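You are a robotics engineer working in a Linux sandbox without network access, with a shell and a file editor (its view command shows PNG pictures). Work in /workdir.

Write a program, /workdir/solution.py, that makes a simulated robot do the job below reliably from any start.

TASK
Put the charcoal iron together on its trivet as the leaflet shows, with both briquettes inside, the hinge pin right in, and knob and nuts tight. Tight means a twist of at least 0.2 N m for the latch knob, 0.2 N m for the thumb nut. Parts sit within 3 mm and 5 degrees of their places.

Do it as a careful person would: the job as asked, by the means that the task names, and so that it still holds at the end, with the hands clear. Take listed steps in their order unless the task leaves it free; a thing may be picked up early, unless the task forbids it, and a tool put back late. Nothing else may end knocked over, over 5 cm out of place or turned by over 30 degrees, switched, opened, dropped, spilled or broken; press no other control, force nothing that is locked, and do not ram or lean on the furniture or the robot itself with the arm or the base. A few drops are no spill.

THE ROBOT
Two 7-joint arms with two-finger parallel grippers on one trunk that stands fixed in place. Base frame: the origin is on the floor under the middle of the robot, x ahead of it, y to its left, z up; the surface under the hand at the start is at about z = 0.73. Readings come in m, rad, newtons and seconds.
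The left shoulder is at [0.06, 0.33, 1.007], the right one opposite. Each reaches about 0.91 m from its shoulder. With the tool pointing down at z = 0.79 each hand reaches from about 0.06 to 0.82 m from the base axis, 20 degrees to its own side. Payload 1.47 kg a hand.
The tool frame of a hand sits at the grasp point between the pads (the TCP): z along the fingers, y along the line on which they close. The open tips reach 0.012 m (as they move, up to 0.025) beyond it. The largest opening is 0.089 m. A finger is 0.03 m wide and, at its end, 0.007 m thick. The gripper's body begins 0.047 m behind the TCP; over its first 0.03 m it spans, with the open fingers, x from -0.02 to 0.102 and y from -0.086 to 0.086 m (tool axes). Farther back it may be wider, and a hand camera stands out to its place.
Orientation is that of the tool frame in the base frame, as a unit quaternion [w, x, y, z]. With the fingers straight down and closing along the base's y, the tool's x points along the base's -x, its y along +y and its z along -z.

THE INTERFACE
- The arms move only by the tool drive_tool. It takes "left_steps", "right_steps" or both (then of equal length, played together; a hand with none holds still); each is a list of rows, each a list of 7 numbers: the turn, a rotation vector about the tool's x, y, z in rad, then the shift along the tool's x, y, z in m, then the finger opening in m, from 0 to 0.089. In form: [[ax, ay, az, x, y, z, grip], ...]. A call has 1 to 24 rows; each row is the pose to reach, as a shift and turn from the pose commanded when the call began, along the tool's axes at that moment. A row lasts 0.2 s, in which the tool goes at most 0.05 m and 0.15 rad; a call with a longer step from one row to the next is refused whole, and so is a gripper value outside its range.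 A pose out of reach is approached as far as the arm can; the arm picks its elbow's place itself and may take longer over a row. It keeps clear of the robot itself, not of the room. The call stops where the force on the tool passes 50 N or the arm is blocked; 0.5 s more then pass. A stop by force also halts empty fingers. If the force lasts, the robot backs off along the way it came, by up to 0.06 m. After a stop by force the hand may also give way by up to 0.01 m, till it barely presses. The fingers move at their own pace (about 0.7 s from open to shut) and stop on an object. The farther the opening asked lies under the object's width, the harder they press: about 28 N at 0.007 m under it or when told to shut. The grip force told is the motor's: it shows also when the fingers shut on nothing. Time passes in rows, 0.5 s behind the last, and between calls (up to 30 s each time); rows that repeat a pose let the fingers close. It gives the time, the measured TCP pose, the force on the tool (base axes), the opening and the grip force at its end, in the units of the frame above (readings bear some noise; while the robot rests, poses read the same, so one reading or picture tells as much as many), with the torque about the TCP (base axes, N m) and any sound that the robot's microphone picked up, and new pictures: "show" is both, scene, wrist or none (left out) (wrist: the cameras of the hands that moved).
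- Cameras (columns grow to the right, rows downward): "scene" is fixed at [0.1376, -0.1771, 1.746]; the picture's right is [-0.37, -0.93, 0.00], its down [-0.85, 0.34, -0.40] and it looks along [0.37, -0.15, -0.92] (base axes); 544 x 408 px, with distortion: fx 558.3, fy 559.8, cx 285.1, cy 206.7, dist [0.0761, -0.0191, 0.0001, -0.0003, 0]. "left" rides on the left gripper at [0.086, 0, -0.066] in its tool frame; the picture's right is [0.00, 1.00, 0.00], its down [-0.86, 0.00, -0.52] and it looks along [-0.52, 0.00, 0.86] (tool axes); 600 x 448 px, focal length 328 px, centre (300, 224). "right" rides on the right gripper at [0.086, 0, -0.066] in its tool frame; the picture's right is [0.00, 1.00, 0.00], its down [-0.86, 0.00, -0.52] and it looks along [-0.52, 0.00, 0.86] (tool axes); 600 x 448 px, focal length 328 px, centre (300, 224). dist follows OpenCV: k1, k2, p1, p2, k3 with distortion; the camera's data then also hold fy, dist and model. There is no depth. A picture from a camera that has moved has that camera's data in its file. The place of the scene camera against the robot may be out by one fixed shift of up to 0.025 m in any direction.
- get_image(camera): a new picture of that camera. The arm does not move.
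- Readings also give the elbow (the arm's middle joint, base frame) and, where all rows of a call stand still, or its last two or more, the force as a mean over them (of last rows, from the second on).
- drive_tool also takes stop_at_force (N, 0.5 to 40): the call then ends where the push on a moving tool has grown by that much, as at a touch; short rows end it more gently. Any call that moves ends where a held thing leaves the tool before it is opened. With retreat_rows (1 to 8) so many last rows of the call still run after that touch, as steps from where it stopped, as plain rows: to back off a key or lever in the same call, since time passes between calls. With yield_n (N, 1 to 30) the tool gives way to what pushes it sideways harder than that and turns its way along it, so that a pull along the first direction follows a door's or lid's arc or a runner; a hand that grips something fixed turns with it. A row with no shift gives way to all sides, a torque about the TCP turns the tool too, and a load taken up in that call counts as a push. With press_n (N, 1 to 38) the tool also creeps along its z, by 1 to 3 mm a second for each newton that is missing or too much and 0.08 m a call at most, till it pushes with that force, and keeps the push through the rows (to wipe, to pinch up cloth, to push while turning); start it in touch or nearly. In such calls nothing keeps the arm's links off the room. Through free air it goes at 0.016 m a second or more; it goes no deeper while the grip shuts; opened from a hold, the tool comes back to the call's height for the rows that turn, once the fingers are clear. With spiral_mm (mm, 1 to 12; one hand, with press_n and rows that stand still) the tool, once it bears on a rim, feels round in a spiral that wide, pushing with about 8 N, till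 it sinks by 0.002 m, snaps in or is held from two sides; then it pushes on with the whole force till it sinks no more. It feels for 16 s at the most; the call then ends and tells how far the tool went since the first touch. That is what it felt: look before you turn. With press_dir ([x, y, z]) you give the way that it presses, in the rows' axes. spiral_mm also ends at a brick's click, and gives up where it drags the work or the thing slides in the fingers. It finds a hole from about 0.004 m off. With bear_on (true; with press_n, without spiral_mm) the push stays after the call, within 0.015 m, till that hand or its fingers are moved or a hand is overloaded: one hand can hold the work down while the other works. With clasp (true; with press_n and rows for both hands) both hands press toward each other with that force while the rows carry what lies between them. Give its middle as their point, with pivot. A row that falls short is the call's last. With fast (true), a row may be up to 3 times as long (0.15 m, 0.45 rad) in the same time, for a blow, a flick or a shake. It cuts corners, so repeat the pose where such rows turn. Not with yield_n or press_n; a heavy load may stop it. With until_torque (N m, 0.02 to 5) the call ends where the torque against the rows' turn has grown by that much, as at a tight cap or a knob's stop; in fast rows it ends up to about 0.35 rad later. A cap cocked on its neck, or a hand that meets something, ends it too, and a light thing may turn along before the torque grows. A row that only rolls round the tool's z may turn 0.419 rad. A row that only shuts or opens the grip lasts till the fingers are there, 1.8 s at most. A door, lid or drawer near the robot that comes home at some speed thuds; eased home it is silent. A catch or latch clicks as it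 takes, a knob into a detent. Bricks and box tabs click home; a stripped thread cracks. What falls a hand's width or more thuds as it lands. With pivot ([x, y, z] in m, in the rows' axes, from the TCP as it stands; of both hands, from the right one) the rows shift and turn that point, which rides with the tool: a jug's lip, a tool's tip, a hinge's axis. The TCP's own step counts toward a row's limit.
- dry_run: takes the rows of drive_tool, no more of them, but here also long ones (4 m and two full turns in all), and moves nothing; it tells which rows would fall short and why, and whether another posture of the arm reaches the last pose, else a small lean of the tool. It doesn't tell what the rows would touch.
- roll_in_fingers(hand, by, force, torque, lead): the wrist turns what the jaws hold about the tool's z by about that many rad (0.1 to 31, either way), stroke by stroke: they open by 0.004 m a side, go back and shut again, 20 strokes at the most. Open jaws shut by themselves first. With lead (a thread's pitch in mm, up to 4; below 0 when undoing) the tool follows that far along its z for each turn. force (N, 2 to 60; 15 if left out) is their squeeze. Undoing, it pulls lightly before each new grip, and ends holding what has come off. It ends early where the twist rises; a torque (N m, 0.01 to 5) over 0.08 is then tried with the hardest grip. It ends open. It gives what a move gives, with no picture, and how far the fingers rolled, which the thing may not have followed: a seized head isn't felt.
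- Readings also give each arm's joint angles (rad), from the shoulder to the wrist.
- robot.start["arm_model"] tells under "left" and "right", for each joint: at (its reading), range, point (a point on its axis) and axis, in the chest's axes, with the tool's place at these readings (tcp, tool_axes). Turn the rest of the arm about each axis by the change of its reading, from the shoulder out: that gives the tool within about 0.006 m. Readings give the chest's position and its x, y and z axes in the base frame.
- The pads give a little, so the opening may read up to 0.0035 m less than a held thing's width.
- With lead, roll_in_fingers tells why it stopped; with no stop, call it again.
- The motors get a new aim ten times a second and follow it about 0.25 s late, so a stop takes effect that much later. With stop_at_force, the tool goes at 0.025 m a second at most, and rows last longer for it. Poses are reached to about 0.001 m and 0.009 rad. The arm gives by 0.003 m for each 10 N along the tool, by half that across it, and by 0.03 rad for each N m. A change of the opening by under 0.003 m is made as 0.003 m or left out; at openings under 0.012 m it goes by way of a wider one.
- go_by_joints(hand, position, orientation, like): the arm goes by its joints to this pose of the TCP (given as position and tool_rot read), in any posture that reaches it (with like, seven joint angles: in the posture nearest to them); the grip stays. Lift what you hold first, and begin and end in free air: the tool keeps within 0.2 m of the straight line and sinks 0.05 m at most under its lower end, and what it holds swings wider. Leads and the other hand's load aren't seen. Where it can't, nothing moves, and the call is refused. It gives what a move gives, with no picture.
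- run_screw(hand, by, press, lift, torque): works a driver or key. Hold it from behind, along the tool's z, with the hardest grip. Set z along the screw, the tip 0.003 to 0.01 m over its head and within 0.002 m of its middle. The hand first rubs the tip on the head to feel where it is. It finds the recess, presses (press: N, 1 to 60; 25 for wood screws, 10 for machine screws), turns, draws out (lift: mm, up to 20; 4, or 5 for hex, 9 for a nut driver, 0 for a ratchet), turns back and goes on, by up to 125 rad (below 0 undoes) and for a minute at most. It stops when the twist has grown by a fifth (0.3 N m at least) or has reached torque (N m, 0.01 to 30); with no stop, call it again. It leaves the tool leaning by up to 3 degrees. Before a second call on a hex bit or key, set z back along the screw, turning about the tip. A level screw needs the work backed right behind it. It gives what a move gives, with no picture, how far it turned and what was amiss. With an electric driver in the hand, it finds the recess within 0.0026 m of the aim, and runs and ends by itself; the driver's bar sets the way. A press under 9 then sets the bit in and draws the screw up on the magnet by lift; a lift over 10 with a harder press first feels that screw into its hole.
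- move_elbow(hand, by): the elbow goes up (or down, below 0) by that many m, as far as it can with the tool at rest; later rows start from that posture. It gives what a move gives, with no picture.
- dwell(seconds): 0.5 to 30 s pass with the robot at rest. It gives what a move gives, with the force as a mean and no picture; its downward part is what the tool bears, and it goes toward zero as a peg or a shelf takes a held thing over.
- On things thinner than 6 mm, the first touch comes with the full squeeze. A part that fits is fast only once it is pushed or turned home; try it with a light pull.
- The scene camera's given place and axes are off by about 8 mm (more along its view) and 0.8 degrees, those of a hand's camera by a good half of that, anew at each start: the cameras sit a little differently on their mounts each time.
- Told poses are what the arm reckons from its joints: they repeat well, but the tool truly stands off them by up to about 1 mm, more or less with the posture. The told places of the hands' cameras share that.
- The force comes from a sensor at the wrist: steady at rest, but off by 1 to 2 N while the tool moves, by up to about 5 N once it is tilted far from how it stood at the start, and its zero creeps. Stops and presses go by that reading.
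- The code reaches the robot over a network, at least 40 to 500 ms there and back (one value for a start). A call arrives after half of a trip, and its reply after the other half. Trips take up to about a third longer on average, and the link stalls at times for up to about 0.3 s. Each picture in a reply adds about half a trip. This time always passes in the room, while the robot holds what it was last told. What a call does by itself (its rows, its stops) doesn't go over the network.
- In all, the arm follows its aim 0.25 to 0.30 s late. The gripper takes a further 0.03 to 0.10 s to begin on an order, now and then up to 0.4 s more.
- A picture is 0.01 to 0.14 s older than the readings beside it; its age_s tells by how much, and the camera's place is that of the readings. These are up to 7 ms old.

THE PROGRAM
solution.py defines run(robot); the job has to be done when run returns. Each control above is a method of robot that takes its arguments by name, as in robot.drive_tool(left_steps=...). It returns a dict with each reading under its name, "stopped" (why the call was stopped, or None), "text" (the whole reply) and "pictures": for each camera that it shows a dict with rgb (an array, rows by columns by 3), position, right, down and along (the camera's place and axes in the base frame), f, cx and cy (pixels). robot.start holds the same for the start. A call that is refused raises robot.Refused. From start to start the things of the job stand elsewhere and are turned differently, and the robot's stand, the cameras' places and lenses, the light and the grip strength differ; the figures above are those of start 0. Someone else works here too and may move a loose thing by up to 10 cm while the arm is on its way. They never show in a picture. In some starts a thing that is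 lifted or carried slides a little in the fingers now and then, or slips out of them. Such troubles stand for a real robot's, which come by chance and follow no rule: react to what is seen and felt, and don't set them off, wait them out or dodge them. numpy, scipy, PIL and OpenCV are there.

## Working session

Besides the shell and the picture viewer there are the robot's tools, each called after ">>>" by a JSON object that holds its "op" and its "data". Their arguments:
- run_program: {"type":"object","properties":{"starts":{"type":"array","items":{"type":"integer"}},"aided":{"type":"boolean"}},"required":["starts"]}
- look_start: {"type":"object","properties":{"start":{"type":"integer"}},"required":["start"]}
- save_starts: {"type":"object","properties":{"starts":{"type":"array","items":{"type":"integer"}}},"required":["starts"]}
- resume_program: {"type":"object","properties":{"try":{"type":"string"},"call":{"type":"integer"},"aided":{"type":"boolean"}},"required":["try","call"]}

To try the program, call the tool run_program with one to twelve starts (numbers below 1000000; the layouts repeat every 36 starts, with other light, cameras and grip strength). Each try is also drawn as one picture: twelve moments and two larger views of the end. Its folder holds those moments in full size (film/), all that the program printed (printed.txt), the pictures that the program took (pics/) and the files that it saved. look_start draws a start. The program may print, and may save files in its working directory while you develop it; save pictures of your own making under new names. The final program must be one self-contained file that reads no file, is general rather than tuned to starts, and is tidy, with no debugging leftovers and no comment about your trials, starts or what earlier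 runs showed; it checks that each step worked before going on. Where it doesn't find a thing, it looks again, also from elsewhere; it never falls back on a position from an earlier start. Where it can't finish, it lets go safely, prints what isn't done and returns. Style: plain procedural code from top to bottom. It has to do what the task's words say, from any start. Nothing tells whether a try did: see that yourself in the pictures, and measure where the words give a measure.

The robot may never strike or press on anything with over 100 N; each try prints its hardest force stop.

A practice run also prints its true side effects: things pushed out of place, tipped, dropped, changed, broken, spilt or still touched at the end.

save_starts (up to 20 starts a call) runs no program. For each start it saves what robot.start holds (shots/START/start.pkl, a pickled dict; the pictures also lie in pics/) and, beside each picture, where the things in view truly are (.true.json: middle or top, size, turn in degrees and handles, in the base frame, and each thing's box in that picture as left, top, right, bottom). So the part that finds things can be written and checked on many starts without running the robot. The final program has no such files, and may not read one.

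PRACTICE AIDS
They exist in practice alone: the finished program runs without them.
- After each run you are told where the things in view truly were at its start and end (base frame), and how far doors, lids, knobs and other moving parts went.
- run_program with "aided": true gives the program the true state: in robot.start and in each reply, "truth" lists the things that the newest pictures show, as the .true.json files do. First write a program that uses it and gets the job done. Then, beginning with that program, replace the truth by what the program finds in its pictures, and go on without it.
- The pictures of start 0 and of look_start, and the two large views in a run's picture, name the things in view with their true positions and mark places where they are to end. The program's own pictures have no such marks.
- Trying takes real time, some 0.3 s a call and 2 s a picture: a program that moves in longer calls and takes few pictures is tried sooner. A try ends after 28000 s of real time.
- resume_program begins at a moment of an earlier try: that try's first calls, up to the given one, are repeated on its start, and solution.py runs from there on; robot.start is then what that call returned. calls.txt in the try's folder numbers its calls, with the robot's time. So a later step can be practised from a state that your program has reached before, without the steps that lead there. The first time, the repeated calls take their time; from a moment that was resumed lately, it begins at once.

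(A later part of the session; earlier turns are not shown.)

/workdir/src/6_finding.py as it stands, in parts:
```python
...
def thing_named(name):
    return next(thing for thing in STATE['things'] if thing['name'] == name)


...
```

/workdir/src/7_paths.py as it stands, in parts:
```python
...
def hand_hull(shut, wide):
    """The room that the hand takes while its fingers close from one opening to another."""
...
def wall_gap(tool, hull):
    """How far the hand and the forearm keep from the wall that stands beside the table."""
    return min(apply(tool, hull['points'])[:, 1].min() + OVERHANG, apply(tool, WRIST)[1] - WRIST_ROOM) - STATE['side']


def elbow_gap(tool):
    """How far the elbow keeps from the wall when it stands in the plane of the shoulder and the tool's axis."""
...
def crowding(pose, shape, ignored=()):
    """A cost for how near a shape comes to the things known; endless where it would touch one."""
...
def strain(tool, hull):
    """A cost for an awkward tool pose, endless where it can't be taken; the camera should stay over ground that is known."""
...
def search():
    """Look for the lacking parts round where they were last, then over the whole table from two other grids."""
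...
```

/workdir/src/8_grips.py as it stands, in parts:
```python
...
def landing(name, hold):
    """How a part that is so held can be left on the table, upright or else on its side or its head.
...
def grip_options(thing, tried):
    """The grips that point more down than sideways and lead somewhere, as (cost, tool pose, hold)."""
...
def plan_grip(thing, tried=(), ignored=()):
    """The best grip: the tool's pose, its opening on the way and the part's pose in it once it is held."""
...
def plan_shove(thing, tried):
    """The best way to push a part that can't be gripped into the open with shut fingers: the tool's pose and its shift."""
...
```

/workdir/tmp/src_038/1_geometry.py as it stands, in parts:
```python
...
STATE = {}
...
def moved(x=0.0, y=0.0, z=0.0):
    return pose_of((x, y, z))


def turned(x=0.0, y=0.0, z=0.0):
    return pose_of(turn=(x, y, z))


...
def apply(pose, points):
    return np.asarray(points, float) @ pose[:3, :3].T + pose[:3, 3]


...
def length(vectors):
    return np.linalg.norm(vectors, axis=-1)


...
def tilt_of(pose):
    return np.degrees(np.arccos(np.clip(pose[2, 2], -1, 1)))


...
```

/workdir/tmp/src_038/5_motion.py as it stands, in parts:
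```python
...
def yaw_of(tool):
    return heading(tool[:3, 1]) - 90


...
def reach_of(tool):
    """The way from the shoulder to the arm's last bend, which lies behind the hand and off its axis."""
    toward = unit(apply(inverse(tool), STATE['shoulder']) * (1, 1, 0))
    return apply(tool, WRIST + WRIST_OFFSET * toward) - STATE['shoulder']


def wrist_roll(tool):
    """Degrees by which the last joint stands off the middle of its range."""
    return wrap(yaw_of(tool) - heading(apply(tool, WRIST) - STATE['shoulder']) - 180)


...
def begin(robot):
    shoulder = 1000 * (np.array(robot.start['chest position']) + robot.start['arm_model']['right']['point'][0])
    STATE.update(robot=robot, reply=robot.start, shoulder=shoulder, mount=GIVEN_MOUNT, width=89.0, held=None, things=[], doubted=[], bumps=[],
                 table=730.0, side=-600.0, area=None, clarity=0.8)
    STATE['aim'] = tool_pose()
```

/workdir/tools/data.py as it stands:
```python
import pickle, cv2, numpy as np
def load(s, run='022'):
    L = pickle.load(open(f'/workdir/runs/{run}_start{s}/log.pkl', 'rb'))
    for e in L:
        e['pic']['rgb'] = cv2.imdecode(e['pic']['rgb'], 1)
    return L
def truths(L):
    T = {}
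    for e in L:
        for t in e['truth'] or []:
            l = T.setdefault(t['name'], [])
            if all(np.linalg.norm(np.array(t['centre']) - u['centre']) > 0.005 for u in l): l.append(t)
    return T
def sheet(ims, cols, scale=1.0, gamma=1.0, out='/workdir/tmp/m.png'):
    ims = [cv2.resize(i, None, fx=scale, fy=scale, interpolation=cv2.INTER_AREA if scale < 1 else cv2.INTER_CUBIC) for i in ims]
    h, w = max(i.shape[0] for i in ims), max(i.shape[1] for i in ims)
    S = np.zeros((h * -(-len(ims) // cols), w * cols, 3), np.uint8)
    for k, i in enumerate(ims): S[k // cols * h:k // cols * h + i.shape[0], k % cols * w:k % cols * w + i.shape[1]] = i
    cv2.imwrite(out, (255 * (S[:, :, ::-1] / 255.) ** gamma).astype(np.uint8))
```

```bash
cd /workdir && cat src/3_vision.py src/4_search.py; cat tools/ed.py tools/env.py; cat tools/rf.sh; cat tools/refind.py 2>/dev/null; ls tools tmp | head -100
```

```text
# ------------------------------------------------------------------ fitting shapes to pictures

def view_of(picture, tool, width):
    """A picture with its edge strengths, in units of its grain."""
    rgb, lens = picture['rgb'], np.array([[picture['f'], 0, picture['cx'] - 0.5],
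                                          [0, picture.get('fy', picture['f']), picture['cy'] - 0.5], [0, 0, 1]])
    if picture.get('dist') is not None:
        rgb = cv2.undistort(rgb, lens, np.array(picture['dist'], float))
    level = np.sqrt(rgb.astype(np.float32) + 10)
    channels = level @ np.float32([[0.33, 1.0, -0.5], [0.34, 0.0, 1.0], [0.33, -1.0, -0.5]])
    channels = np.dstack([cv2.GaussianBlur(channels[..., k], (0, 0), blur) for k, blur in enumerate((0.7, 1.1, 1.1))])
    across, down = (cv2.Scharr(channels, cv2.CV_32F, dx, 1 - dx) for dx in (1, 0))
    grain = np.maximum(np.median(np.hypot(across, down).reshape(-1, 3), axis=0), 0.6)
    grain = np.maximum(grain, 0.8 * grain[0])
    across, down = across / grain, down / grain
    tensor = np.dstack([(across ** 2).sum(axis=2), (across * down).sum(axis=2), (down ** 2).sum(axis=2)])
    return dict(rgb=rgb, lens=lens, tensor=tensor, tool=tool, width=width, hand=hand_shape(width))


def pixels_of(view, points):
    """Where points in the camera's frame show."""
    scaled = points @ view['lens'].T
    return scaled[..., :2] / np.maximum(scaled[..., 2:], 1e-3)


def in_frame(view, pixels, border=4):
    return ((pixels > border) & (pixels < np.array(view['rgb'].shape[1::-1]) - border)).all(axis=-1)


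def sighted(shape, view, pose):
    """The edge samples in sight of a shape posed in the camera's frame, with their pixels and normals."""
    found = visible_edges(shape, inverse(pose)[:3, 3])
    points = apply(pose, shape['points'][found])
    pixels = pixels_of(view, points)
    along = pixels_of(view, points + 0.1 * shape['tangents'][found] @ pose[:3, :3].T) - pixels
    keep = in_frame(view, pixels) & (points[:, 2] > 20) & (length(along) * points[:, 2] > 0.03 * view['lens'][0, 0])
    keep &= ~hidden(view['hand'], apply(STATE['mount'], points), STATE['mount'][:3, 3])
    for other, pose in view.get('blockers', ()):
        if other is not shape:
            relative = inverse(pose) @ view['tool'] @ STATE['mount']
            keep &= ~hidden(other, apply(relative, points), relative[:3, 3])
    return found[keep], pixels[keep], unit(along[keep])[:, ::-1] * (1, -1)


def edge_profiles(view, pixels, normals, steps):
    """How much like an edge of the right direction the picture is, from 0 to 1, at steps along each normal."""
    spots = (pixels[:, None] + steps[:, None] * normals[:, None]).astype(np.float32)
    xx, xy, yy = cv2.remap(view['tensor'], spots, None, cv2.INTER_CUBIC).transpose(2, 0, 1)
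    across = xx * normals[:, :1] ** 2 + 2 * xy * normals[:, :1] * normals[:, 1:] + yy * normals[:, 1:] ** 2
    strength = np.sqrt(np.maximum(across - 3 * (xx + yy - across), 0))
    return strength ** 2 / (strength ** 2 + 3 * strength + 6)


def align(pairs, placing, spread, sweeps=(1.0, 0.4), rounds=4):
    """Fit (shape, view) pairs to their pictures.

    placing(values) gives each pair's pose in its camera; spread is how far each value may be off.
    """
    spread, random = np.array(spread, float), np.random.default_rng(0)
    values = np.zeros(len(spread))
    for stage, sweep in enumerate((*sweeps, *[0] * rounds)):
        poses = placing(values * spread)
        nudged = [placing((values + 1e-3 * step) * spread) for step in np.eye(len(spread))]
        sights, slopes = [], []
        for k, (shape, view) in enumerate(pairs):
            found, pixels, normals = sighted(shape, view, poses[k])
            sights.append((view, pixels, normals))
            slopes.append(np.stack([((pixels_of(view, apply(other[k], shape['points'][found])) - pixels) * normals).sum(axis=1)
                                    for other in nudged], axis=1) / 1e-3)
        slopes = np.vstack(slopes)
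        if len(slopes) < 8:
            break
        wander = sweep * np.median(length(slopes))
        span = min(round(4 + 4 * wander), 60)
        steps = np.arange(-2 * span, 2 * span + 1) / 2
        profiles = np.vstack([edge_profiles(*sight, steps) for sight in sights if len(sight[1])]).astype(np.float32)
        if sweep:
            values = values + best_shift(profiles, slopes, values, sweep, wander, random)
            continue
        offsets, weights = nearest_edges(profiles, steps, 1.5 if stage == len(sweeps) else 1.0)
        change = np.zeros(len(spread))
        for _ in range(4):
            trust = weights / (1 + ((offsets - slopes @ change) / 0.6) ** 2) / (1 + len(slopes) / 200)
            change = np.linalg.solve(slopes.T * trust @ slopes + 0.1 * np.eye(len(spread)), slopes.T @ (trust * offsets) - 0.1 * values)
        values = values + change
    return values * spread


def best_shift(profiles, slopes, values, sweep, wander, random):
    """The change of the values that lays the most samples on edges, by ever finer random search."""
    rows = random.permutation(len(slopes))[:300]
    profiles = 5 * profiles[rows] * (profiles[rows] >= cv2.dilate(profiles[rows], np.ones((1, 3))))
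    profiles -= 0.7 * cv2.blur(profiles, (25, 1))
    best, middle = np.zeros((1, len(values))), profiles.shape[1] // 2
    for share in (1.0, 0.35, 0.12):
        smooth = cv2.GaussianBlur(profiles, (0, 0), max(0.5 * share * wander, 1.0), sigmaY=0.01)
        tries = np.vstack([best, best[random.integers(len(best), size=2500)] + share * sweep * random.normal(size=(2500, len(values)))])
        cells = np.clip(np.rint(2 * tries @ slopes[rows].T).astype(int) + middle, 0, 2 * middle)
        scores = smooth[np.arange(len(rows)), cells].mean(axis=1) - 0.002 * ((values + tries) ** 2).sum(axis=1)
        best = tries[np.argsort(-scores)[:25]]
    return best[0]


def nearest_edges(profiles, steps, tolerance):
    before, here, after = profiles[:, :-2], profiles[:, 1:-1], profiles[:, 2:]
    peaks = np.where((here >= before) & (here > after), here, 0)
    pick = np.arange(len(profiles)), (peaks * np.exp(-0.25 * (steps[1:-1] / tolerance) ** 2)).argmax(axis=1)
    bend = np.minimum(before[pick] - 2 * here[pick] + after[pick], -1e-6)
    return steps[1:-1][pick[1]] + np.clip(0.25 * (before[pick] - after[pick]) / bend, -0.25, 0.25), peaks[pick]


def eye_of(view):
    return (view['tool'] @ STATE['mount'])[:3, 3]


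def in_camera(view, pose):
    return inverse(view['tool'] @ STATE['mount']) @ pose


def fit(name, pose, views, spread, about=np.eye(4), **options):
    """Refine a part's pose in the room; spread is its doubt along and round the axes of the frame about."""
    pivot = moved(*middle_of(name, pose)) @ pose_of(turn=turn_of(about))
    cameras, rest = [in_camera(view, pivot) for view in views], inverse(pivot) @ pose
    values = align([(SHAPES[name], view) for view in views],
                   lambda values: cameras @ pose_of(values[:3], values[3:]) @ rest, spread, **options)
    return pivot @ pose_of(values[:3], values[3:]) @ rest


def borne_out(name, pose, view):
    """A part's edge samples in sight, their normals, and how well the picture bears out each."""
    found, pixels, normals = sighted(SHAPES[name], view, in_camera(view, pose))
    if not len(found):
        return found, normals, np.zeros(0)
    steps = np.arange(-8, 9) / 2
    offsets, weights = nearest_edges(edge_profiles(view, pixels, normals, steps), steps, 1.0)
    return found, normals, weights * np.exp(-offsets ** 2)


def support(name, pose, views):
    """How well the pictures bear out a part's edges, in their worse half plus in their worst direction."""
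    (total, count), worst = np.zeros((2, len(SHAPES[name]['points']))), 0.0
    for found, normals, borne in (borne_out(name, pose, view) for view in views):
        total[found] += borne
        count[found] += 1
        shares = np.linalg.solve(normals.T @ normals + 0.1 * np.eye(2), normals.T * borne @ normals)
        worst += len(found) * np.linalg.eigvals(shares).real.min()
    if count.sum() < 20:
        return 0.0
    borne = np.sort(np.repeat(total / np.maximum(count, 1), count.astype(int)))
    return borne[:len(borne) // 2].mean() + worst / count.sum()


def evidence(name, pose, views):
    """How much of the pictures a part explains: the sum by which its edges are borne out better than by chance."""
    return sum((borne_out(name, pose, view)[2] - 0.25).sum() for view in views)


def colour_suits(name, pose, views):
    """Whether brass parts look yellow against the table and the others don't, and cast ones look dark."""
    corners, seen = SHAPES[name]['corners'][0], []
    for view in views:
        points = apply(in_camera(view, pose), (corners + corners.mean(axis=0)) / 2)
        pixels = pixels_of(view, points)
        keep = in_frame(view, pixels) & ~hidden(view['hand'], apply(STATE['mount'], points), STATE['mount'][:3, 3])
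        seen += [view['rgb'][row, column] for column, row in pixels[keep].astype(int)]
    if not seen:
        return False
    _, green, blue = np.log((np.array(seen) + 5.0) / (STATE['table colour'] + 5)).T
    dark, yellow = np.median(green) < -0.2, np.median(green - blue)
    return yellow > 0.3 if name in ('knob', 'pin') else yellow < 0.55 and (dark or name not in ('pillar', 'briquette'))


def fingers_in(views):
    return [(dict(view, hand=hand_shape(view['width'], [LINK]), blockers=()), pose) for view in views for pose in finger_poses(view['width'])]


def calibrate_mount(views, things=(), sweeps=(1, 0.4, 0.15)):
    """Find where the camera truly sits on the hand, from the fingers at several openings and things seen from several sides."""
    fingers = fingers_in(views)
    pairs = [(SHAPES['finger'], view) for view, _ in fingers] + [(SHAPES[thing['name']], view) for thing in things for view in views]
    hands, first = inverse([view['tool'] for view in views]), STATE['mount']

    def placing(values):
        changes = [pose_of(six[:3], six[3:]) for six in values.reshape(-1, 6)]
        seen = [hands @ thing['pose'] @ change for thing, change in zip(things, changes[1:])]
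        return inverse(first @ changes[0]) @ np.concatenate([[pose for _, pose in fingers], *seen])

    values = align(pairs, placing, [3, 3, 4, 0.3, 0.3, 0.3] + [2, 2, 2, 0.01, 0.01, 0.5] * len(things), sweeps, rounds=8)
    STATE['mount'] = first @ pose_of(values[:3], values[3:6])
    for thing, six in zip(things, values.reshape(-1, 6)[1:]):
        thing['pose'] = thing['pose'] @ pose_of(six[:3], six[3:])


def find_mount(views):
    """Calibrate from many first guesses and keep the result that the fingers' edges bear out best."""
    results = []
    for along, aside in itertools.product((-14, -7, 0, 7, 14), ((0, 0), (7, 0), (-7, 0), (0, 7), (0, -7))):
        STATE['mount'] = GIVEN_MOUNT @ moved(*aside, along)
        calibrate_mount(views)
        results.append((sum(support('finger', view['tool'] @ pose, [view]) for view, pose in fingers_in(views)), STATE['mount']))
    STATE['mount'] = max(results, key=lambda result: result[0])[1]


# ------------------------------------------------------------------ searching the table

ALL_ROUND = np.vstack([ring(130, 300, 6), [0, 0, 300]])


def level_edges(view):
    """Each pixel's edge as if it lay level: its strength times its doubled direction in the room; and where the hand isn't."""
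    xx, xy, yy = view['tensor'].transpose(2, 0, 1)
    major = (xx + yy + np.hypot(xx - yy, 2 * xy)) / 2
    strength = np.sqrt(np.maximum(major - 3 * (xx + yy - major), 0))
    angle = np.arctan2(2 * xy, xx - yy) / 2
    rows, columns = np.indices(angle.shape)
    lines = np.dstack([np.cos(angle), np.sin(angle), -columns * np.cos(angle) - rows * np.sin(angle)])
    normals = lines @ view['lens'] @ (view['tool'] @ STATE['mount'])[:2, :3].T
    doubled = 2 * np.arctan2(normals[..., 1], normals[..., 0])
    strength = strength ** 2 / (strength ** 2 + 3 * strength + 6)
    clear = np.ones(angle.shape, np.float32)
    for corners in view['hand']['corners']:
        pixels = pixels_of(view, apply(inverse(STATE['mount']), corners))
        cv2.fillConvexPoly(clear, cv2.convexHull(np.clip(pixels, -5000, 5000).astype(np.int32)), 0)
    clear = cv2.erode(clear, np.ones((9, 9), np.uint8))
    return np.dstack([strength * np.cos(doubled) * clear, strength * np.sin(doubled) * clear, clear]).astype(np.float32)


def edge_volumes(views, low, high, earlier=()):
    """A fine and a coarse grid over the table whose levels hold the edges on which the views agree, less those of earlier views."""
    cameras = [view['lens'] @ inverse(view['tool'] @ STATE['mount'])[:3] for view in views]
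    edges, pasts = [level_edges(view) for view in views], edge_volumes(earlier, low, high) if earlier else (None, None)
    blur = 0.5 * max(np.mean([view['lens'][0, 0] / (eye_of(view)[2] - STATE['table']) for view in views]) - 0.2, 1)
    return [dict(cameras=cameras, edges=[cv2.GaussianBlur(image, (0, 0), blur * cell) for image in edges], past=past, levels={},
                 low=np.array(low, float), cell=cell, size=tuple(int(n) for n in (np.array(high) - low) / cell))
            for cell, past in zip((1.5, 3.0), pasts)]


def volume_level(volume, z):
    if z not in volume['levels']:
        plane = np.array([[volume['cell'], 0, volume['low'][0]], [0, volume['cell'], volume['low'][1]], [0, 0, z], [0, 0, 1]])
        total = sum(cv2.warpPerspective(edges, camera @ plane, volume['size'], flags=cv2.INTER_LINEAR | cv2.WARP_INVERSE_MAP)
                    for camera, edges in zip(volume['cameras'], volume['edges']))
        level = np.array([np.pad(total[..., k] / (total[..., 2] + 0.5), 100) for k in (0, 1)])
        if volume['past']:
            level *= 1 - np.clip((level * volume_level(volume['past'], z)).sum(axis=0) / ((level ** 2).sum(axis=0) + 1e-3), 0, 1)
        volume['levels'][z] = level
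    return volume['levels'][z]


def template_of(shape, pose, eyes):
    """The edges that show to eyes so placed against the part, with their doubled directions if level, weighted by how often they show."""
    weights = np.zeros(len(shape['points']))
    for eye in apply(inverse(pose) @ moved(*pose[:3, 3]), eyes):
        weights[visible_edges(shape, eye)] += 1
    tangents, sight = shape['tangents'] @ pose[:3, :3].T, eyes.mean(axis=0)
    tangents -= tangents[:, 2:] * sight / sight[2]
    keep = np.random.default_rng(0).permutation(np.flatnonzero((weights > len(eyes) / 5) & (length(tangents) > 0.66)))[:110]
    return apply(pose, shape['points'][keep]), 2 * heading(tangents[keep].T) + 180, weights[keep] / weights[keep].sum()


def likely_poses(volume, name, rests, count, taken):
    """The poses outside the taken outlines where the volume looks most like the part; a rest is a pose and the turns to try."""
    width, height = volume['size']
    best, which, tried = np.zeros((height, width), np.float32), np.zeros((height, width), int), []
    for rest, turns in rests:
        points, doubled, weights = template_of(SHAPES[name], rest, apply(turned(z=-turns.mean()), volume.get('eyes', ALL_ROUND)))
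        for turn in turns:
            score = np.zeros_like(best)
            cells = np.rint(apply(turned(z=turn), points)[:, :2] / volume['cell']).astype(int) + 100
            for (i, j), z, angle, weight in zip(cells, 4 * np.rint(points[:, 2] / 4), np.radians(doubled + 2 * turn), weights):
                for part, share in zip(volume_level(volume, z), (np.cos(angle), np.sin(angle))):
                    cv2.scaleAdd(part[j:j + height, i:i + width], weight * share, score, score)
            which[score > best] = len(tried)
            best = np.maximum(best, score)
            tried.append(turned(z=turn) @ rest)
    for spots in taken:
        cv2.fillConvexPoly(best, cv2.convexHull(np.int32((spots - volume['low']) / volume['cell'])), 0)
    found = []
    for _ in range(count):
        j, i = np.unravel_index(best.argmax(), best.shape)
        found.append(moved(*(volume['low'] + volume['cell'] * np.array([i, j]))) @ tried[which[j, i]])
        cv2.circle(best, (int(i), int(j)), int(12 / volume['cell']), 0, -1)
    return found
def sub(f,a,b,n=1):
    s=open(f).read(); assert s.count(a)>=1,(f,a); assert n!=1 or s.count(a)==1,(f,a); open(f,'w').write(s.replace(a,b))
def cut(f,a,b,new):
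    s=open(f).read(); i=s.index(a); j=s.index(b,i) if b else len(s); open(f,'w').write(s[:i]+new+s[j:])
import sys, pickle, time; sys.path.insert(0, '/workdir/tools')
from data import *
import glob
for f in sorted(glob.glob('/workdir/src/*.py')): exec(compile(open(f).read(), f, 'exec'))
np.set_printoptions(suppress=True, linewidth=170, precision=2)
NOMINAL = GIVEN_MOUNT; STATE['mount'] = NOMINAL.copy()
NAMES = {'charcoal iron body': 'body', 'iron lid': 'lid', 'fire grate': 'grate', 'charcoal briquette': 'briquette', 'wooden handle': 'handle', 'hinge pin': 'pin', 'latch knob': 'knob', 'thumb nut': 'nut', 'handle pillar': 'pillar'}
MID = dict(body=(87.5, 0, 44.5), lid=(87.5, 0, 53), grate=(0, 0, 24), briquette=(0, 0, 18), handle=(0, 0, 13), pin=(14.5, 0, 0), knob=(0, 0, 15.5), nut=(0, 0, 7), pillar=(0, 0, 28))
def true_pose(t):
    n = NAMES[t['name']]
    return moved(*(np.array(t['centre']) * 1000)) @ turned(z=t['yaw'] + dict(pin=90, knob=30).get(n, 0)) @ moved(*(-np.array(MID[n])))
def mkview(e, camrot=True):
    tp, tR = e['pose']; T = np.eye(4); T[:3, :3] = tR; T[:3, 3] = np.array(tp) * 1000
    p = e['pic']
    if camrot: T[:3, :3] = np.array([p['right'], p['down'], p['along']]).T @ NOMINAL[:3, :3].T
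    T = pose_of(T[:3, 3], turn_of(T))
    v = view_of(p, T, e['w'] * 1000); v['tag'] = e.get('tag'); v['blockers'] = []; return v
def overlay(view, items, scale=3, crop=True, gamma=0.7, pad=15):
    im = cv2.resize((255 * (view['rgb'] / 255.) ** gamma).astype(np.uint8), None, fx=scale, fy=scale, interpolation=cv2.INTER_CUBIC); allp = []
    for shape, cam in items:
        f, px, n = sighted(shape, view, cam); allp.append(px)
        for p in px: cv2.circle(im, tuple(np.rint(((p + 0.5) * scale - 0.5) * 4).astype(int)), 3, (0, 255, 0), -1, cv2.LINE_AA, 2)
    allp = np.vstack(allp)
    if crop and len(allp):
        a, b = np.maximum(allp.min(0) - pad, 0).astype(int) * scale, (allp.max(0) + pad).astype(int) * scale
        im = im[a[1]:b[1], a[0]:b[0]]
    return im
def incam(view, pose): return inverse(view['tool'] @ STATE['mount']) @ pose
import os, json
def run_views(folder):
    """views of a logged run, by call number"""
    V = pickle.load(open(f'/workdir/runs/{folder}/views.pkl', 'rb'))
    fs = sorted(glob.glob(f'/workdir/runs/{folder}/pics/*_right.png'), key=lambda f: int(os.path.basename(f).split('_')[0]))[1:]
    for k, v in enumerate(V):
        own = f'/workdir/runs/{folder}/v{v["call"]}.png'
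        v['file'] = own if os.path.exists(own) else fs[k] if k < len(fs) else None
    return {v['call']: v for v in V}
def as_view(v):
    STATE['mount'] = v['mount']; STATE['things'] = v['things']; STATE['held'] = None
    w = view_of(dict(v['pic'], rgb=cv2.imread(v['file'])[:, :, ::-1].copy()), v['tool'], v['width'])
    w['blockers'] = [(SHAPES[v['held']], v['tool'] @ v['hold'])] if v['held'] else []
    return w
def truth_of(v, name):
    return [true_pose(t) for t in v['truth'] if NAMES.get(t['name']) == name]
export OMP_NUM_THREADS=1 OPENBLAS_NUM_THREADS=1; (python3 tools/refind.py 0 $1 > tmp/o1 2>&1 & python3 tools/refind.py 1 $1 > tmp/o2 2>&1; wait); cat tmp/o1 tmp/o2
exec(open('/workdir/tools/lying.py').read())
"""replay logged searches: python3 tools/refind.py half(0/1) [names]"""
import copy
folders = sorted(os.path.basename(f) for f in glob.glob('/workdir/runs/03[1-9]_start*') + glob.glob('/workdir/runs/0[4-9]?_start*') if os.path.exists(f + '/views.pkl') and not f.endswith(('035_start42', '034_start2')))
only = sys.argv[2].split(',') if len(sys.argv) > 2 else None
tally = {}
for folder in folders[int(sys.argv[1])::2]:
    SS = searches(folder)
    if not SS or not run_views(folder)[SS[0][0]['call']]['truth']: continue
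    load_state(folder); seen = set()
    STATE['first views'] = [as_view(v) for v in list(run_views(folder).values())[:12]]
    for S in SS:
        lost = [t['name'] for t in S[0]['things'] if t.get('lost')]
        if not lost or len(S) < 6 or (only and not set(lost) & set(only)): continue
        for a, b in ((0, 6), (0, 18), (12, 30)):
            if len(S) < b: continue
            W = [as_view(v) for v in S[a:b]]; STATE['things'] = copy.deepcopy(S[a]['things'])
            was = [t for t in STATE['things'] if t.get('lost')]; todo = []
            for t in was:
                tr = [u for u in S[b - 1]['truth'] if NAMES.get(u['name']) == t['name'] and u['centre'][2] > 0.7 and all(length(apply(o['pose'], MID[o['name']]) - 1000 * np.array(u['centre'])) > 8 for o in known() if o['name'] == t['name'])]
                if tr: todo.append((t, tr[0]))
            key = (a, b, tuple((t['name'], tuple(np.round(u['centre'], 2))) for t, u in todo))
            if not todo or key in seen: continue
            seen.add(key); t0 = time.process_time(); find_anywhere(W)
            for t, u in todo:
                c = 1000 * np.array(u['centre']); n = sum(in_frame(w, pixels_of(w, apply(inverse(w['tool'] @ STATE['mount']), c))) for w in W)
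                d = length(apply(t['pose'], MID[t['name']]) - c)
                r = 'MISS' if t['lost'] else 'ok' if d < 4.5 else 'WRONG'
                tally[r] = tally.get(r, 0) + 1
                if r != 'ok' or t['score'] < 0.6 * STATE['clarity'] or os.environ.get('ALL'):
                    print(folder, S[0]['call'], a, b, t['name'], 'tilt', u['tilt'], 'in', n, r, '' if t['lost'] else 's%.2f d%.0f t%.0f' % (t['score'] / STATE['clarity'], d, tilt_of(t['pose'])), '%.0fs' % (time.process_time() - t0), flush=True)
print(tally)
tmp:
3_vision_old.py
B.pkl
P.pkl
R.pkl
a.png
b.png
groups.pkl
leaf0.png
leaf1.png
leaf2.png
lidfit.py
m.png
m2.png
o.png
o1
o1.py
o2
o2.py
o3.py
o4.py
o5.py
q.py
q2.py
rc.py
rc0.pkl
rc1.pkl
rc_an.py
rc_an2.py
rc_an3.py
rf.out
src_025
src_032
src_035
src_038
stock0.pkl
stock1.pkl
stock10.pkl
stock11.pkl
stock2.pkl
stock3.pkl
stock4.pkl
stock5.pkl
stock6.pkl
stock7.pkl
stock8.pkl
stock9.pkl
t.py
t1.py
t2.py
t3.py

tools:
build.py
bundle.py
cal2.py
calib.py
data.py
ed.py
env.py
groups.py
lying.py
mont.py
nogrip.py
plans.py
refind.py
rf.sh
rv.py
shapefit.py
st.sh
stock.py
stockerr.py
truths.py
```

```bash
cd /workdir && python3 - <<'E'
import glob,re
for f in sorted(glob.glob('runs/0[23]*_start*/trace.txt')):
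    cur=None; out=[]
    for l in open(f):
        m=re.search(r'==== (\d+) (\w+)',l)
        if m: cur=m.group(2); k=m.group(1)
        if cur in('pillar','handle'):
            m=re.search(r'lower -> (\S+)',l)
            if m: out.append(f' |{cur[0]} {m.group(1)}'); seen=True
            m=re.search(r'let_go F',l)
            m=re.search(r'feel -> (\S+)',l)
            if m and out and 'lower' in prevs: out.append(f'({m.group(1)})')
            if 'plan_grip' in l: prevs=''
            if 'lower' in l: prevs='lower'
        else: prevs=''
    if out: print(f[5:-10],''.join(out))
E
sed -n 569,600p runs/039_start40/moves.txt | cut -c1-190; grep -n "handle\|rod" src/2_shapes.py
```

```text
024_start0  |p 0.2 |p 40.2 |h -0.6
027_start1  |p -0.1 |p 0.4
027_start9  |p 0.4 |p 0.1 |h 0.2
031_start1  |p 0.1 |p 0.4
031_start7  |p 0.5 |p 0.5 |h 23.8(29.4) |h -0.5
032_start1  |p 0.5 |p 80.5(85.9) |p 0.7 |h -0.5
032_start11  |p -0.0 |p 0.0 |h 0.1
032_start3  |p 0.6 |p 0.1 |h -0.1
032_start4  |p -0.0
032_start6  |p 0.9 |p 0.1 |h -0.2
032_start8  |p 0.2 |p 0.4 |h -0.3
035_start38  |p 0.5 |p 0.2 |h -0.1
035_start41  |p 0.0 |p 0.0 |h -0.4
037_start44  |p -0.1 |p 0.5 |h 0.1
038_start36  |p 1.2 |p 0.2 |h -0.3
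038_start4  |p 1.1 |p 0.6 |h -1.0
038_start43  |p 0.3 |p 0.2 |h -0.1
038_start46  |p -0.3 |p 0.3 |h 0.4
039_start40  |p -0.8 |p -1.0 |h 23.8(29.5)(29.4)(29.4) |h 23.2(29.5)(5.5)
039_start42  |p -1.1 |p -0.2 |h -1.3
039_start43  |p 0.0
569 1120.3 slip_on/find_hole/hover/take_view 1 [ 509.9 -229.9  960. ] y89.7 t0.3 F [0.1 0.8 0.3] T [-0.11, 0.04, 0.0] w28.0 27.9 el-1/283 j3,-1,9,119,0,62,103 
570 1122.0 slip_on/find_hole/work_in/move 2 [ 510.  -229.5  952.2] y89.6 t0.5 F [-0.1  0.7  0.2] T [-0.1, 0.03, 0.0] w28.0 27.9 el-0/284 j4,-1,9,120,-0,61,103 
571 1126.8 slip_on/find_hole/work_in/move 20 [ 510.1 -229.8  944.2] y90.2 t0.5 F [0.1 0.7 0.4] T [-0.1, 0.04, -0.01] w28.0 27.7 el0/284 j4,-0,9,121,-1,59,103 
572 1127.7 slip_on/find_hole/work_in/move 1 [ 510.1 -229.7  944.2] y90.2 t0.5 F [0.1 0.8 0.2] T [-0.11, 0.04, -0.01] w28.0 28.0 el0/284 j4,-0,9,121,-1,59,103 
573 1128.9 slip_on/lower/work_in/move 2 [ 510.1 -229.8  944.2] y90.2 t0.5 F [0.1 0.7 0.1] T [-0.1, 0.05, -0.01] w28.0 27.8 el0/284 j4,-0,9,121,-1,59,103 
574 1131.0 slip_on/lower/work_in/move 17 [ 510.5 -229.9  934.8] y90.0 t0.3 F [0.1 0.4 1. ] T [-0.07, 0.05, -0.01] w28.0 27.6 el-0/284 j4,0,9,122,-0,57,103 stopped in row 7 (right hand): the 
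575 1132.0 slip_on/lower/work_in/shift/move 1 [ 510.  -229.8  936.8] y90.0 t0.4 F [-0.2  0.6  0.2] T [-0.08, 0.02, -0.01] w28.0 27.9 el-0/285 j4,0,9,122,-0,58,103 
576 1133.2 slip_on/lower/work_in/move 2 [ 509.5 -229.8  936.9] y90.0 t0.4 F [ 0.  -0.1  0.2] T [-0.1, 0.05, 0.0] w28.0 27.7 el-0/284 j4,0,9,122,-0,58,103 
577 1134.8 slip_on/lower/work_in/move 14 [ 509.7 -229.9  934.9] y90.0 t0.4 F [0.  0.5 1. ] T [-0.08, 0.05, 0.0] w28.0 27.8 el-0/284 j4,1,9,122,-0,58,103 stopped in row 4 (right hand): the fo
578 1135.8 slip_on/lower/work_in/shift/move 1 [ 509.6 -229.9  936.8] y90.0 t0.4 F [-0.2  0.5  0.3] T [-0.09, 0.0, -0.01] w28.0 27.5 el-0/284 j4,0,9,122,-0,58,103 
579 1137.0 slip_on/lower/work_in/move 2 [ 510.  -229.8  937. ] y89.5 t0.4 F [-0.8 -2.   0.8] T [-0.1, 0.05, 0.03] w28.0 28.2 el-0/284 j4,0,9,122,-1,58,103 
580 1138.5 slip_on/lower/work_in/move 14 [ 510.9 -229.7  934.8] y89.5 t0.4 F [-0.3 -0.4  0.7] T [-0.07, 0.05, 0.01] w28.0 27.9 el-0/284 j4,0,9,122,-0,57,103 stopped in row 4 (right hand): th
581 1139.5 slip_on/lower/work_in/shift/move 1 [ 509.9 -229.6  936.4] y89.4 t0.4 F [ 0.1 -1.9 -0.4] T [-0.17, 0.05, -0.01] w28.0 28.0 el-0/285 j4,0,9,122,-1,58,104 
582 1140.7 slip_on/lower/work_in/move 2 [ 510.1 -229.7  936.6] y89.9 t0.3 F [ 0.3 -1.9 -0.6] T [-0.2, 0.04, -0.02] w28.0 27.1 el-1/285 j4,0,9,122,-0,58,103 
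583 1142.3 slip_on/lower/work_in/move 14 [ 510.6 -230.   934.7] y90.0 t0.3 F [-0.3 -0.3  1. ] T [-0.17, 0.04, -0.02] w28.0 28.0 el-0/284 j4,0,9,122,-0,57,103 stopped in row 5 (right hand): t
584 1143.4 slip_on/lower/work_in/shift/move 1 [ 509.6 -230.   937. ] y89.9 t0.3 F [-0.5 -0.9  0. ] T [-0.19, 0.01, 0.0] w28.0 27.9 el0/283 j4,0,9,122,-0,58,103 
585 1145.6 slip_on/lower/feel/move 20 [ 510.  -229.8  934.6] y90.0 t0.2 F [0.2 0.1 1. ] T [-0.13, 0.01, 0.0] w28.0 28.1 el-0/284 j4,0,9,122,-0,57,103 stopped in row 7 (right hand): the force
586 1147.2 slip_on/lower/feel/move 20 [ 510.2 -229.8  934.6] y90.0 t0.2 F [-0.3  0.4  1.7] T [-0.15, 0.03, -0.03] w28.0 28.2 el-0/284 j4,0,9,122,-0,57,103 stopped in row 4 (right hand): the 
587 1148.8 slip_on/let_go/set_grip 3 [ 510.2 -229.8  934.6] y90.0 t0.2 F [-0.2  0.5  0.8] T [-0.07, 0.01, -0.01] w40.0 0.0 el-0/284 j4,0,9,122,-0,57,103 
588 1150.0 slip_on/let_go/back_off/move 2 [ 510.2 -229.1  945.1] y90.0 t0.3 F [0.1 0.5 0.9] T [-0.06, 0.04, -0.01] w40.0 0.1 el0/283 j4,-0,9,121,0,59,103 
589 1151.4 slip_on/shift/move 3 [ 510.  -229.3  961.3] y90.0 t0.2 F [0.  0.4 0.8] T [-0.07, 0.03, -0.01] w40.0 0.1 el-1/283 j4,-1,9,120,0,62,103 
590 1152.8 slip_on/move 3 [ 510.1 -229.3  961.3] y90.0 t0.2 F [0.1 0.6 0.8] T [-0.09, 0.05, -0.01] w13.2 0.0 el-1/283 j4,-1,9,120,0,62,103 
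591 1154.9 slip_on/feel/move 19 [ 510.4 -229.1  955.1] y90.0 t0.2 F [-0.6  0.4  1.7] T [-0.07, 0.02, -0.01] w13.2 0.1 el-0/283 j4,-1,9,120,0,61,103 stopped in row 7 (right hand): the force o
592 1156.5 slip_on/feel/move 16 [ 510.5 -229.   955.1] y90.0 t0.2 F [-0.4  0.3  1.4] T [-0.07, 0.03, 0.0] w13.2 0.1 el-0/283 j4,-1,9,120,0,61,103 stopped in row 4 (right hand): the force on 
593 1157.6 slip_on/shift/move 2 [ 510.  -229.2  969.9] y90.0 t0.2 F [0.2 0.5 0.7] T [-0.07, 0.07, -0.02] w13.2 0.2 el-1/284 j4,-2,9,118,0,63,102 
594 1160.7 slip_on/feel/move 20 [ 510.7 -229.2  955. ] y90.0 t0.0 F [-0.3  0.2  1.8] T [-0.05, 0.05, 0.0] w13.2 0.3 el-0/283 j4,-1,9,120,0,61,103 stopped in row 12 (right hand): the force on
595 1162.3 slip_on/feel/move 16 [ 510.6 -229.1  955. ] y90.0 t0.0 F [-0.4  0.3  1.6] T [-0.07, 0.03, -0.01] w13.2 0.5 el-0/283 j4,-1,9,120,0,61,103 stopped in row 4 (right hand): the force o
596 1163.5 slip_on/shift/move 2 [ 509.9 -228.5  970.2] y90.0 t0.2 F [0.  0.5 0.7] T [-0.07, 0.03, -0.01] w13.2 0.1 el-1/283 j4,-1,9,118,0,63,103 
597 1166.6 slip_on/feel/move 20 [ 510.6 -228.9  955. ] y90.0 t0.2 F [-0.3  0.5  1.7] T [-0.1, 0.01, -0.01] w13.2 0.3 el-1/284 j4,-1,9,120,0,61,103 stopped in row 12 (right hand): the force o
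598 1168.3 slip_on/feel/move 16 [ 510.8 -228.8  955. ] y90.0 t0.2 F [-0.2  0.4  1.4] T [-0.08, 0.04, -0.01] w13.2 0.1 el-0/284 j4,-1,9,120,0,61,103 stopped in row 4 (right hand): the force o
599 1169.4 slip_on/shift/move 2 [ 510.5 -228.9  969.9] y90.0 t0.2 F [-0.1  0.5  0.7] T [-0.07, 0.02, -0.02] w13.2 0.1 el-1/283 j4,-1,9,118,0,63,103 
600 1172.7 fetch/approach/travel 8 [ 496.9 -228.9  991.8] y138.5 t0.1 F [-0.1  0.3  0.8] T [-0.05, 0.03, -0.01] w36.0 0.0 el-3/282 j5,-5,8,118,1,67,54 
29:def handle_section(x, scale):
54:    'handle': shape_of([[handle_section(x, scale) for x, scale in ((-66.8, 0.85), (-62.4, 1), (62.4, 1), (66.8, 0.85))],
```

```bash
cd /workdir && cat tools/lying.py | head -40; cat tools/nogrip.py; sed -n 1,16p runs/039_start37/trace.txt | cut -c1-160; sed -n 214,300p runs/039_start37/trace.txt | cut -c1-170
```

```text
exec(open('/workdir/tools/env.py').read())
def searches(folder):
    """list of lists of views: consecutive search pictures"""
    V = run_views(folder); out = []; last = None
    for c, v in V.items():
        if 'search' in v['stack']:
            key = [(t['name'], bool(t.get('lost'))) for t in v['things']]
            if last is None or last != key: out.append([])
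            out[-1].append(v); last = key
        else: last = None
    return out
def load_state(folder):
    import re
    V = run_views(folder); vs = [as_view(v) for v in list(V.values())[:12]]
    m = re.search(r'table (\S+) side (\S+) clar (\S+)', open(f'/workdir/runs/{folder}/trace.txt').read())
    STATE.update(table=float(m[1]), side=float(m[2]), clarity=float(m[3]), doubted=[], shoulder=np.array([60., -330, 1007]))
    STATE['table colour'] = np.median(np.vstack([view['rgb'][:280:4, ::4].reshape(-1, 3) for view in vs]), axis=0)
def colours(name, pose, views):
    corners, seen = SHAPES[name]['corners'][0], []
    for view in views:
        points = apply(in_camera(view, pose), (corners + corners.mean(axis=0)) / 2)
        pixels = pixels_of(view, points)
        keep = in_frame(view, pixels) & ~hidden(view['hand'], apply(STATE['mount'], points), STATE['mount'][:3, 3])
        seen += [view['rgb'][row, column] for column, row in pixels[keep].astype(int)]
    if not seen: return np.nan, np.nan
    _, g, b = np.log((np.array(seen) + 5.0) / (STATE['table colour'] + 5)).T
    return np.median(g), np.median(g - b)
exec(open('/workdir/tools/env.py').read())
import random
class R: start=pickle.load(open('shots/0/start.pkl','rb'))
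rng=random.Random(int(sys.argv[1])); res={}
for n in range(int(sys.argv[2])):
    s=rng.randrange(12); k=rng.choice([1,2,4,5,6,7,8,9,10])
    begin(R); STATE.update(pickle.load(open(f'tmp/stock{s}.pkl','rb')))
    for step in STEPS[:k]:
        loose(step['name'])[0].update(placed=True,pose=thing_named(step['base'])['pose']@step['seat'])
    name=STEPS[k]['name']; t=loose(name)[0]; B=thing_named('body')['pose']
    tilt=rng.choice([(0,0,0)]*2+[q for q in KINDS[name][2] if q in ((0,90,0),(90,0,0),(0,180,0))]*2)
    while True:
        p=apply(B,(rng.uniform(-150,400),rng.uniform(-200,200),0)); t['pose']=moved(p[0],p[1])@turned(z=rng.uniform(0,360))@resting(name,tilt,STATE['table'])
        P=points_of(t); gaps={o['name']+str(i):distance_to(SHAPES[o['name']],apply(inverse(o['pose']),P)).min() for i,o in enumerate(known()) if o is not t}
        g=min(gaps.values())
        if 0<g<rng.choice([3,25]) and P[:,1].mean()>STATE['side']+10: break
    t0=time.time(); r=''
    for i in range(3):
        if plan_grip(t,[]): r+='ok'; break
        if i==0: print(s,k,name,tilt,'body-frame',apply(inverse(B),middle_of(name,t['pose']))[:2].round(),'gap %.0f'%g,min(gaps,key=gaps.get),'bx %.0f'%B[0,3],end=' ')
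        o=plan_shove(t,[])
        if not o: r+='NONE'; break
        r+='s'; t['pose']=moved(*o['shove'])@t['pose']; print('| shove',o['shove'][:2].round(),'y%.0f t%.0f'%(yaw_of(o['tool']),180-tilt_of(o['tool'])),end=' ')
    res.setdefault(r,[]).append(name)
    if r!='ok': print(r,'%.0fs'%(time.time()-t0),flush=True)
print({k:len(v) for k,v in res.items()})
  40    76 take_stock -> table 728.2 side -604 clar 0.97 mount [2.3 2.2 7.8] [-0.1  0.2  0.3]
      body [ 509.9 -154.7  745.2] y-90.0 t0.0 0.97
      trivet [ 509.9 -154.7  745.2] y-90.0 t0.0 0.00
      grate [632.5 -17.9 728.2] y-87.7 t0.0 1.02
      board [ 514.9 -464.5  727.8] y0.0 t0.0 1.00
      handle [ 545.1 -582.2  728.5] y177.5 t0.0 0.88
      lid [ 672.1 -138.7  728.1] y-94.8 t0.0 0.57
      pillar [ 360.9 -347.7  728.4] y4.0 t0.0 0.96
      nut [ 630.  -398.2  728.1] y2.4 t0.0 0.96
      knob [ 504.  -433.7  736.1] y27.1 t0.0 0.95
      pillar [ 362.4 -203.4  728.7] y5.3 t0.0 0.94
      nut [ 725.8 -408.   727.9] y3.1 t0.0 0.88
      briquette [ 376.8 -105.3  728.9] y-1.6 t0.0 0.86
      briquette [366.3  24.2 728.8] y-1.5 t0.0 0.84
      pin [ 523.2 -519.8  743.5] y-0.4 t0.0 0.72
  40    76 carry_out ==== 0 grate
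 478   892 sight -> [ 565.9 -556.1  737.1] y169.8 t2.8 s0.31 err [-46.3   9.4  -1.6] dy-178.2 truetilt 90
 481   896 sight -> [ 565.8 -556.8  736.2] y168.0 t0.0 s0.31 err [-46.4   9.2  -1.8] dy180.0 truetilt 90
 481   896 reconsider -> [ 565.8 -556.8  736.2] y168.0 t0.0 s0.29 err [-46.4   9.2  -1.8] dy180.0 truetilt 90
 481   896 plan_grip -> NONE
 481   896 plan_shove -> pin tool [ 499.5 -546.7  764.6] y180.0 t18.0 by [40.  0.  0.]
 483   902 sight -> [ 565.9 -556.6  736.5] y169.1 t2.6 s0.32 err [-46.4   9.1  -2.1] dy-178.9 truetilt 90
 485   904 sight -> [ 565.7 -556.7  736.4] y167.9 t0.0 s0.26 err [-46.4   9.4  -1.6] dy179.9 truetilt 90
 485   904 reconsider -> [ 565.7 -556.7  736.4] y167.9 t0.0 s0.27 err [-46.4   9.4  -1.6] dy179.9 truetilt 90
 487   911 sight -> [ 565.8 -556.8  736.4] y167.8 t0.0 s0.33 err [-46.4   9.3  -1.6] dy179.8 truetilt 90
 492   921 search for pin
 505   939 search -> pin [ 583.8 -559.6  736.1] y-11.9 t0.0 s0.93 err [-0.   0.4 -1.9] dy0.1 truetilt 90 lacking: 
 505   939 plan_grip -> NONE
 505   939 plan_grip -> NONE
 505   939 in_the_way -> of pin: []
 505   939 plan_grip -> NONE
 505   939 plan_shove -> NONE
 505   939 search for pin
 543  1046 search -> pin [ 566.  -555.2  736.2] y162.2 t0.0 s0.38 err [-45.8  12.3  -1.8] dy174.2 truetilt 90 lacking: 
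 543  1046 plan_grip -> NONE
 543  1046 in_the_way -> of pin: ['handle']
 543  1046 plan_grip -> NONE
 543  1046 plan_grip -> NONE
 543  1046 plan_shove -> NONE
 543  1046 search for pin
 611  1207 search -> pin [ 585.3 -552.4  749.6] y-10.7 t2.7 s0.48 err [ 1.5  7.9 12.2] dy1.3 truetilt 90 lacking: 
 611  1207 plan_grip -> pin tool [ 572.3 -544.2  773.1] y166.6 t17.4 w24 hold [ 9.8 -0.  26.4] lean -8.0 side -0.0
 616  1243 sight -> [ 583.5 -560.4  736.2] y-11.9 t0.0 s1.00 err [-0.3 -0.4 -1.8] dy0.1 truetilt 90
 619  1247 sight -> [ 583.5 -560.2  736.4] y-11.9 t0.0 s0.78 err [-0.3 -0.2 -1.6] dy0.1 truetilt 90
 619  1247 reconsider -> [ 583.5 -560.2  736.4] y-11.9 t0.0 s0.93 err [-0.3 -0.2 -1.6] dy0.1 truetilt 90
 619  1247 plan_grip -> NONE
 619  1247 plan_shove -> NONE
 619  1247 search for pin
 691  1404 search -> pin [ 585.4 -551.8  751.6] y-11.9 t0.8 s0.48 err [ 1.6  8.2 13.6] dy0.1 truetilt 90 lacking: 
 691  1404 plan_grip -> pin tool [ 566.  -541.8  774.2] y168.1 t14.2 w34 hold [21.  -0.  23.5] lean 0.0 side -0.0
 696  1439 sight -> [ 586.8 -556.8  743.8] y-11.9 t0.0 s0.69 err [3.  3.2 5.8] dy0.1 truetilt 90
 698  1441 sight -> [ 583.6 -560.   736.4] y-11.1 t0.0 s0.68 err [-0.2  0.2 -1.6] dy0.9 truetilt 90
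 698  1441 reconsider -> [ 583.5 -560.1  736.3] y-11.8 t0.0 s0.98 err [-0.3 -0.1 -1.7] dy0.2 truetilt 90
 698  1441 plan_grip -> NONE
 698  1441 plan_shove -> NONE
 698  1441 search for pin
 712  1464 search -> pin [ 576.8 -545.3  738.8] y77.6 t20.5 s0.34 err [-18.1  31.8   1.3] dy89.6 truetilt 90 lacking: 
 712  1464 plan_grip -> NONE
 712  1464 in_the_way -> of pin: ['handle']
 712  1464 plan_grip -> handle tool [ 539.8 -569.9  764.7] y177.3 t29.0 w36 hold [ 6.  -6.3 37.6] lean 0.0 side 27.8
 716  1484 sight -> [ 546.2 -582.5  730.7] y178.7 t2.3 s0.97 err [0.9 0.9 0.7] dy1.7 truetilt 0
 719  1488 sight -> [ 545.3 -583.7  728.9] y177.4 t0.0 s0.97 err [ 0.3 -0.7 -1.1] dy0.4 truetilt 0
 721  1492 sight -> [ 545.2 -583.8  728.9] y177.3 t0.0 s0.80 err [ 0.2 -0.8 -1.1] dy0.3 truetilt 0
 726  1500 ASTRAY [ 1.8  1.  -4.6] [0.  0.4 0.1] [-10.7  28.8  -9.5 118.1 -45.7  33.2  22.6]
 727  1502 ASTRAY [-2.4 -1.2  5.4] [-0.  -0.4 -0.1] [-11.   26.6  -9.1 118.6 -44.6  34.9  20.8]
 727  1502 feel -> 6.0 F [ 0.   0.  -0.9]
 727  1502 let_go F [ 0.   0.  -0.9] T 0.01
 729  1505 pick_up SETBACK it doesn't lift
 729  1505 plan_grip -> NONE
 729  1505 in_the_way -> of pin: ['handle']
 729  1505 plan_grip -> handle tool [ 545.  -572.3  781.9] y177.4 t29.0 w36 hold [ 0.  -6.3 35.6] lean 0.0 side 27.8
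 732  1512 sight -> [ 543.3 -581.6  745.2] y179.9 t2.9 s0.69 err [ 3.  16.2 15.2] dy-3.1 truetilt 0
 734  1515 sight SETBACK it isn't where it was
 734  1515 plan_grip -> pin tool [ 570.8 -563.3  759.4] y255.3 t7.9 w34 hold [20.8 -0.  18.6] lean 8.0 side -0.0
 738  1521 sight -> [ 576.5 -546.5  736.7] y87.8 t36.7 s0.30 err [-21.   30.9  -2.8] dy99.8 truetilt 90
 742  1526 sight -> [ 575.2 -542.1  742.7] y88.9 t46.1 s0.18 err [-22.5  35.4   3.6] dy100.9 truetilt 90
 742  1526 reconsider -> [ 576.2 -544.3  739.5] y88.5 t12.9 s0.26 err [-21.4  33.1   0.2] dy100.5 truetilt 90
 742  1526 plan_grip -> pin tool [ 580.1 -560.4  762. ] y267.4 t17.8 w34 hold [20.8 -0.  18.6] lean 8.0 side -0.0
 745  1531 sight -> [ 576.3 -544.5  739.1] y88.5 t16.6 s0.27 err [-21.4  32.9  -0.2] dy100.5 truetilt 90
 748  1535 sight -> [ 576.5 -545.4  738.3] y89.2 t16.3 s0.16 err [-21.3  32.1  -0.3] dy101.2 truetilt 90
 748  1535 reconsider SETBACK what lies there is something else
 752  1542 withdraw -> FINAL grate [ 0.  -0.4 -1.4] dy0.1 truetilt 0 lid [-1.  -0.5 -1.4] dy0.1 truetilt 0 briquette [-0.1  0.  -1.4] dy0.1 truetilt 0 briquette [ 0.   0.
 752  1542 END cpu 431
```

```bash
cd /workdir && cat > tmp/q.py <<'E'
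exec(open('/workdir/tools/env.py').read())
class R: start=pickle.load(open('shots/0/start.pkl','rb'))
begin(R); STATE.update(pickle.load(open('runs/039_start37/state4.pkl','rb'))['state'])
pin=thing_named('pin'); pin['pose']=moved(583.5,-560,736.2)@turned(z=-11.9)
STATE['things']=[t for t in STATE['things'] if t['name']!='handle']
print(plan_grip(pin,[]), plan_shove(pin,[]))
rows=[]
for cost,tool,hold in grip_options(pin,[]):
    for wide in (34,24):
        hull=hand_hull(17,wide)
        rows.append((round(cost,1),wide,round(yaw_of(tool)%360),round(180-tilt_of(tool)),round(elbow_gap(tool)),round(wall_gap(tool,hull)),round(apply(tool,hull['points'])[:,2].min()-STATE['table'],1),round(length(reach_of(tool))),round(wrist_roll(tool)))+((crowding(tool,hull,[pin]),strain(tool@moved(z=-90),hull),landing('pin',hold)[0]) if strain(tool,hull)<np.inf else ()))
print(len(rows))
for r in sorted(rows,key=lambda r:-min(r[4],r[5],r[6]))[:25]: print(r)
E
timeout 300 python3 tmp/q.py
```

```text
None {'tool': array([[   0.72,    0.69,   -0.05,  559.27],
       [   0.6 ,   -0.66,   -0.45, -583.47],
       [  -0.34,    0.29,   -0.89,  759.49],
       [   0.  ,    0.  ,    0.  ,    1.  ]]), 'wide': 0, 'shove': array([76.6 , 64.28,  0.  ])}Traceback (most recent call last):
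  File "/workdir/tmp/q.py", line 11, in <module>
    rows.append((round(cost,1),wide,round(yaw_of(tool)%360),round(180-tilt_of(tool)),round(elbow_gap(tool)),round(wall_gap(tool,hull)),round(apply(tool,hull['points'])[:,2].min()-STATE['table'],1),round(length(reach_of(tool))),round(wrist_roll(tool)))+((crowding(tool,hull,[pin]),strain(tool@moved(z=-90),hull),landing('pin',hold)[0]) if strain(tool,hull)<np.inf else ()))
                                                                                     ~~~~~^^^^^^^^^^^^^^^^^
OverflowError: cannot convert float infinity to integer
```

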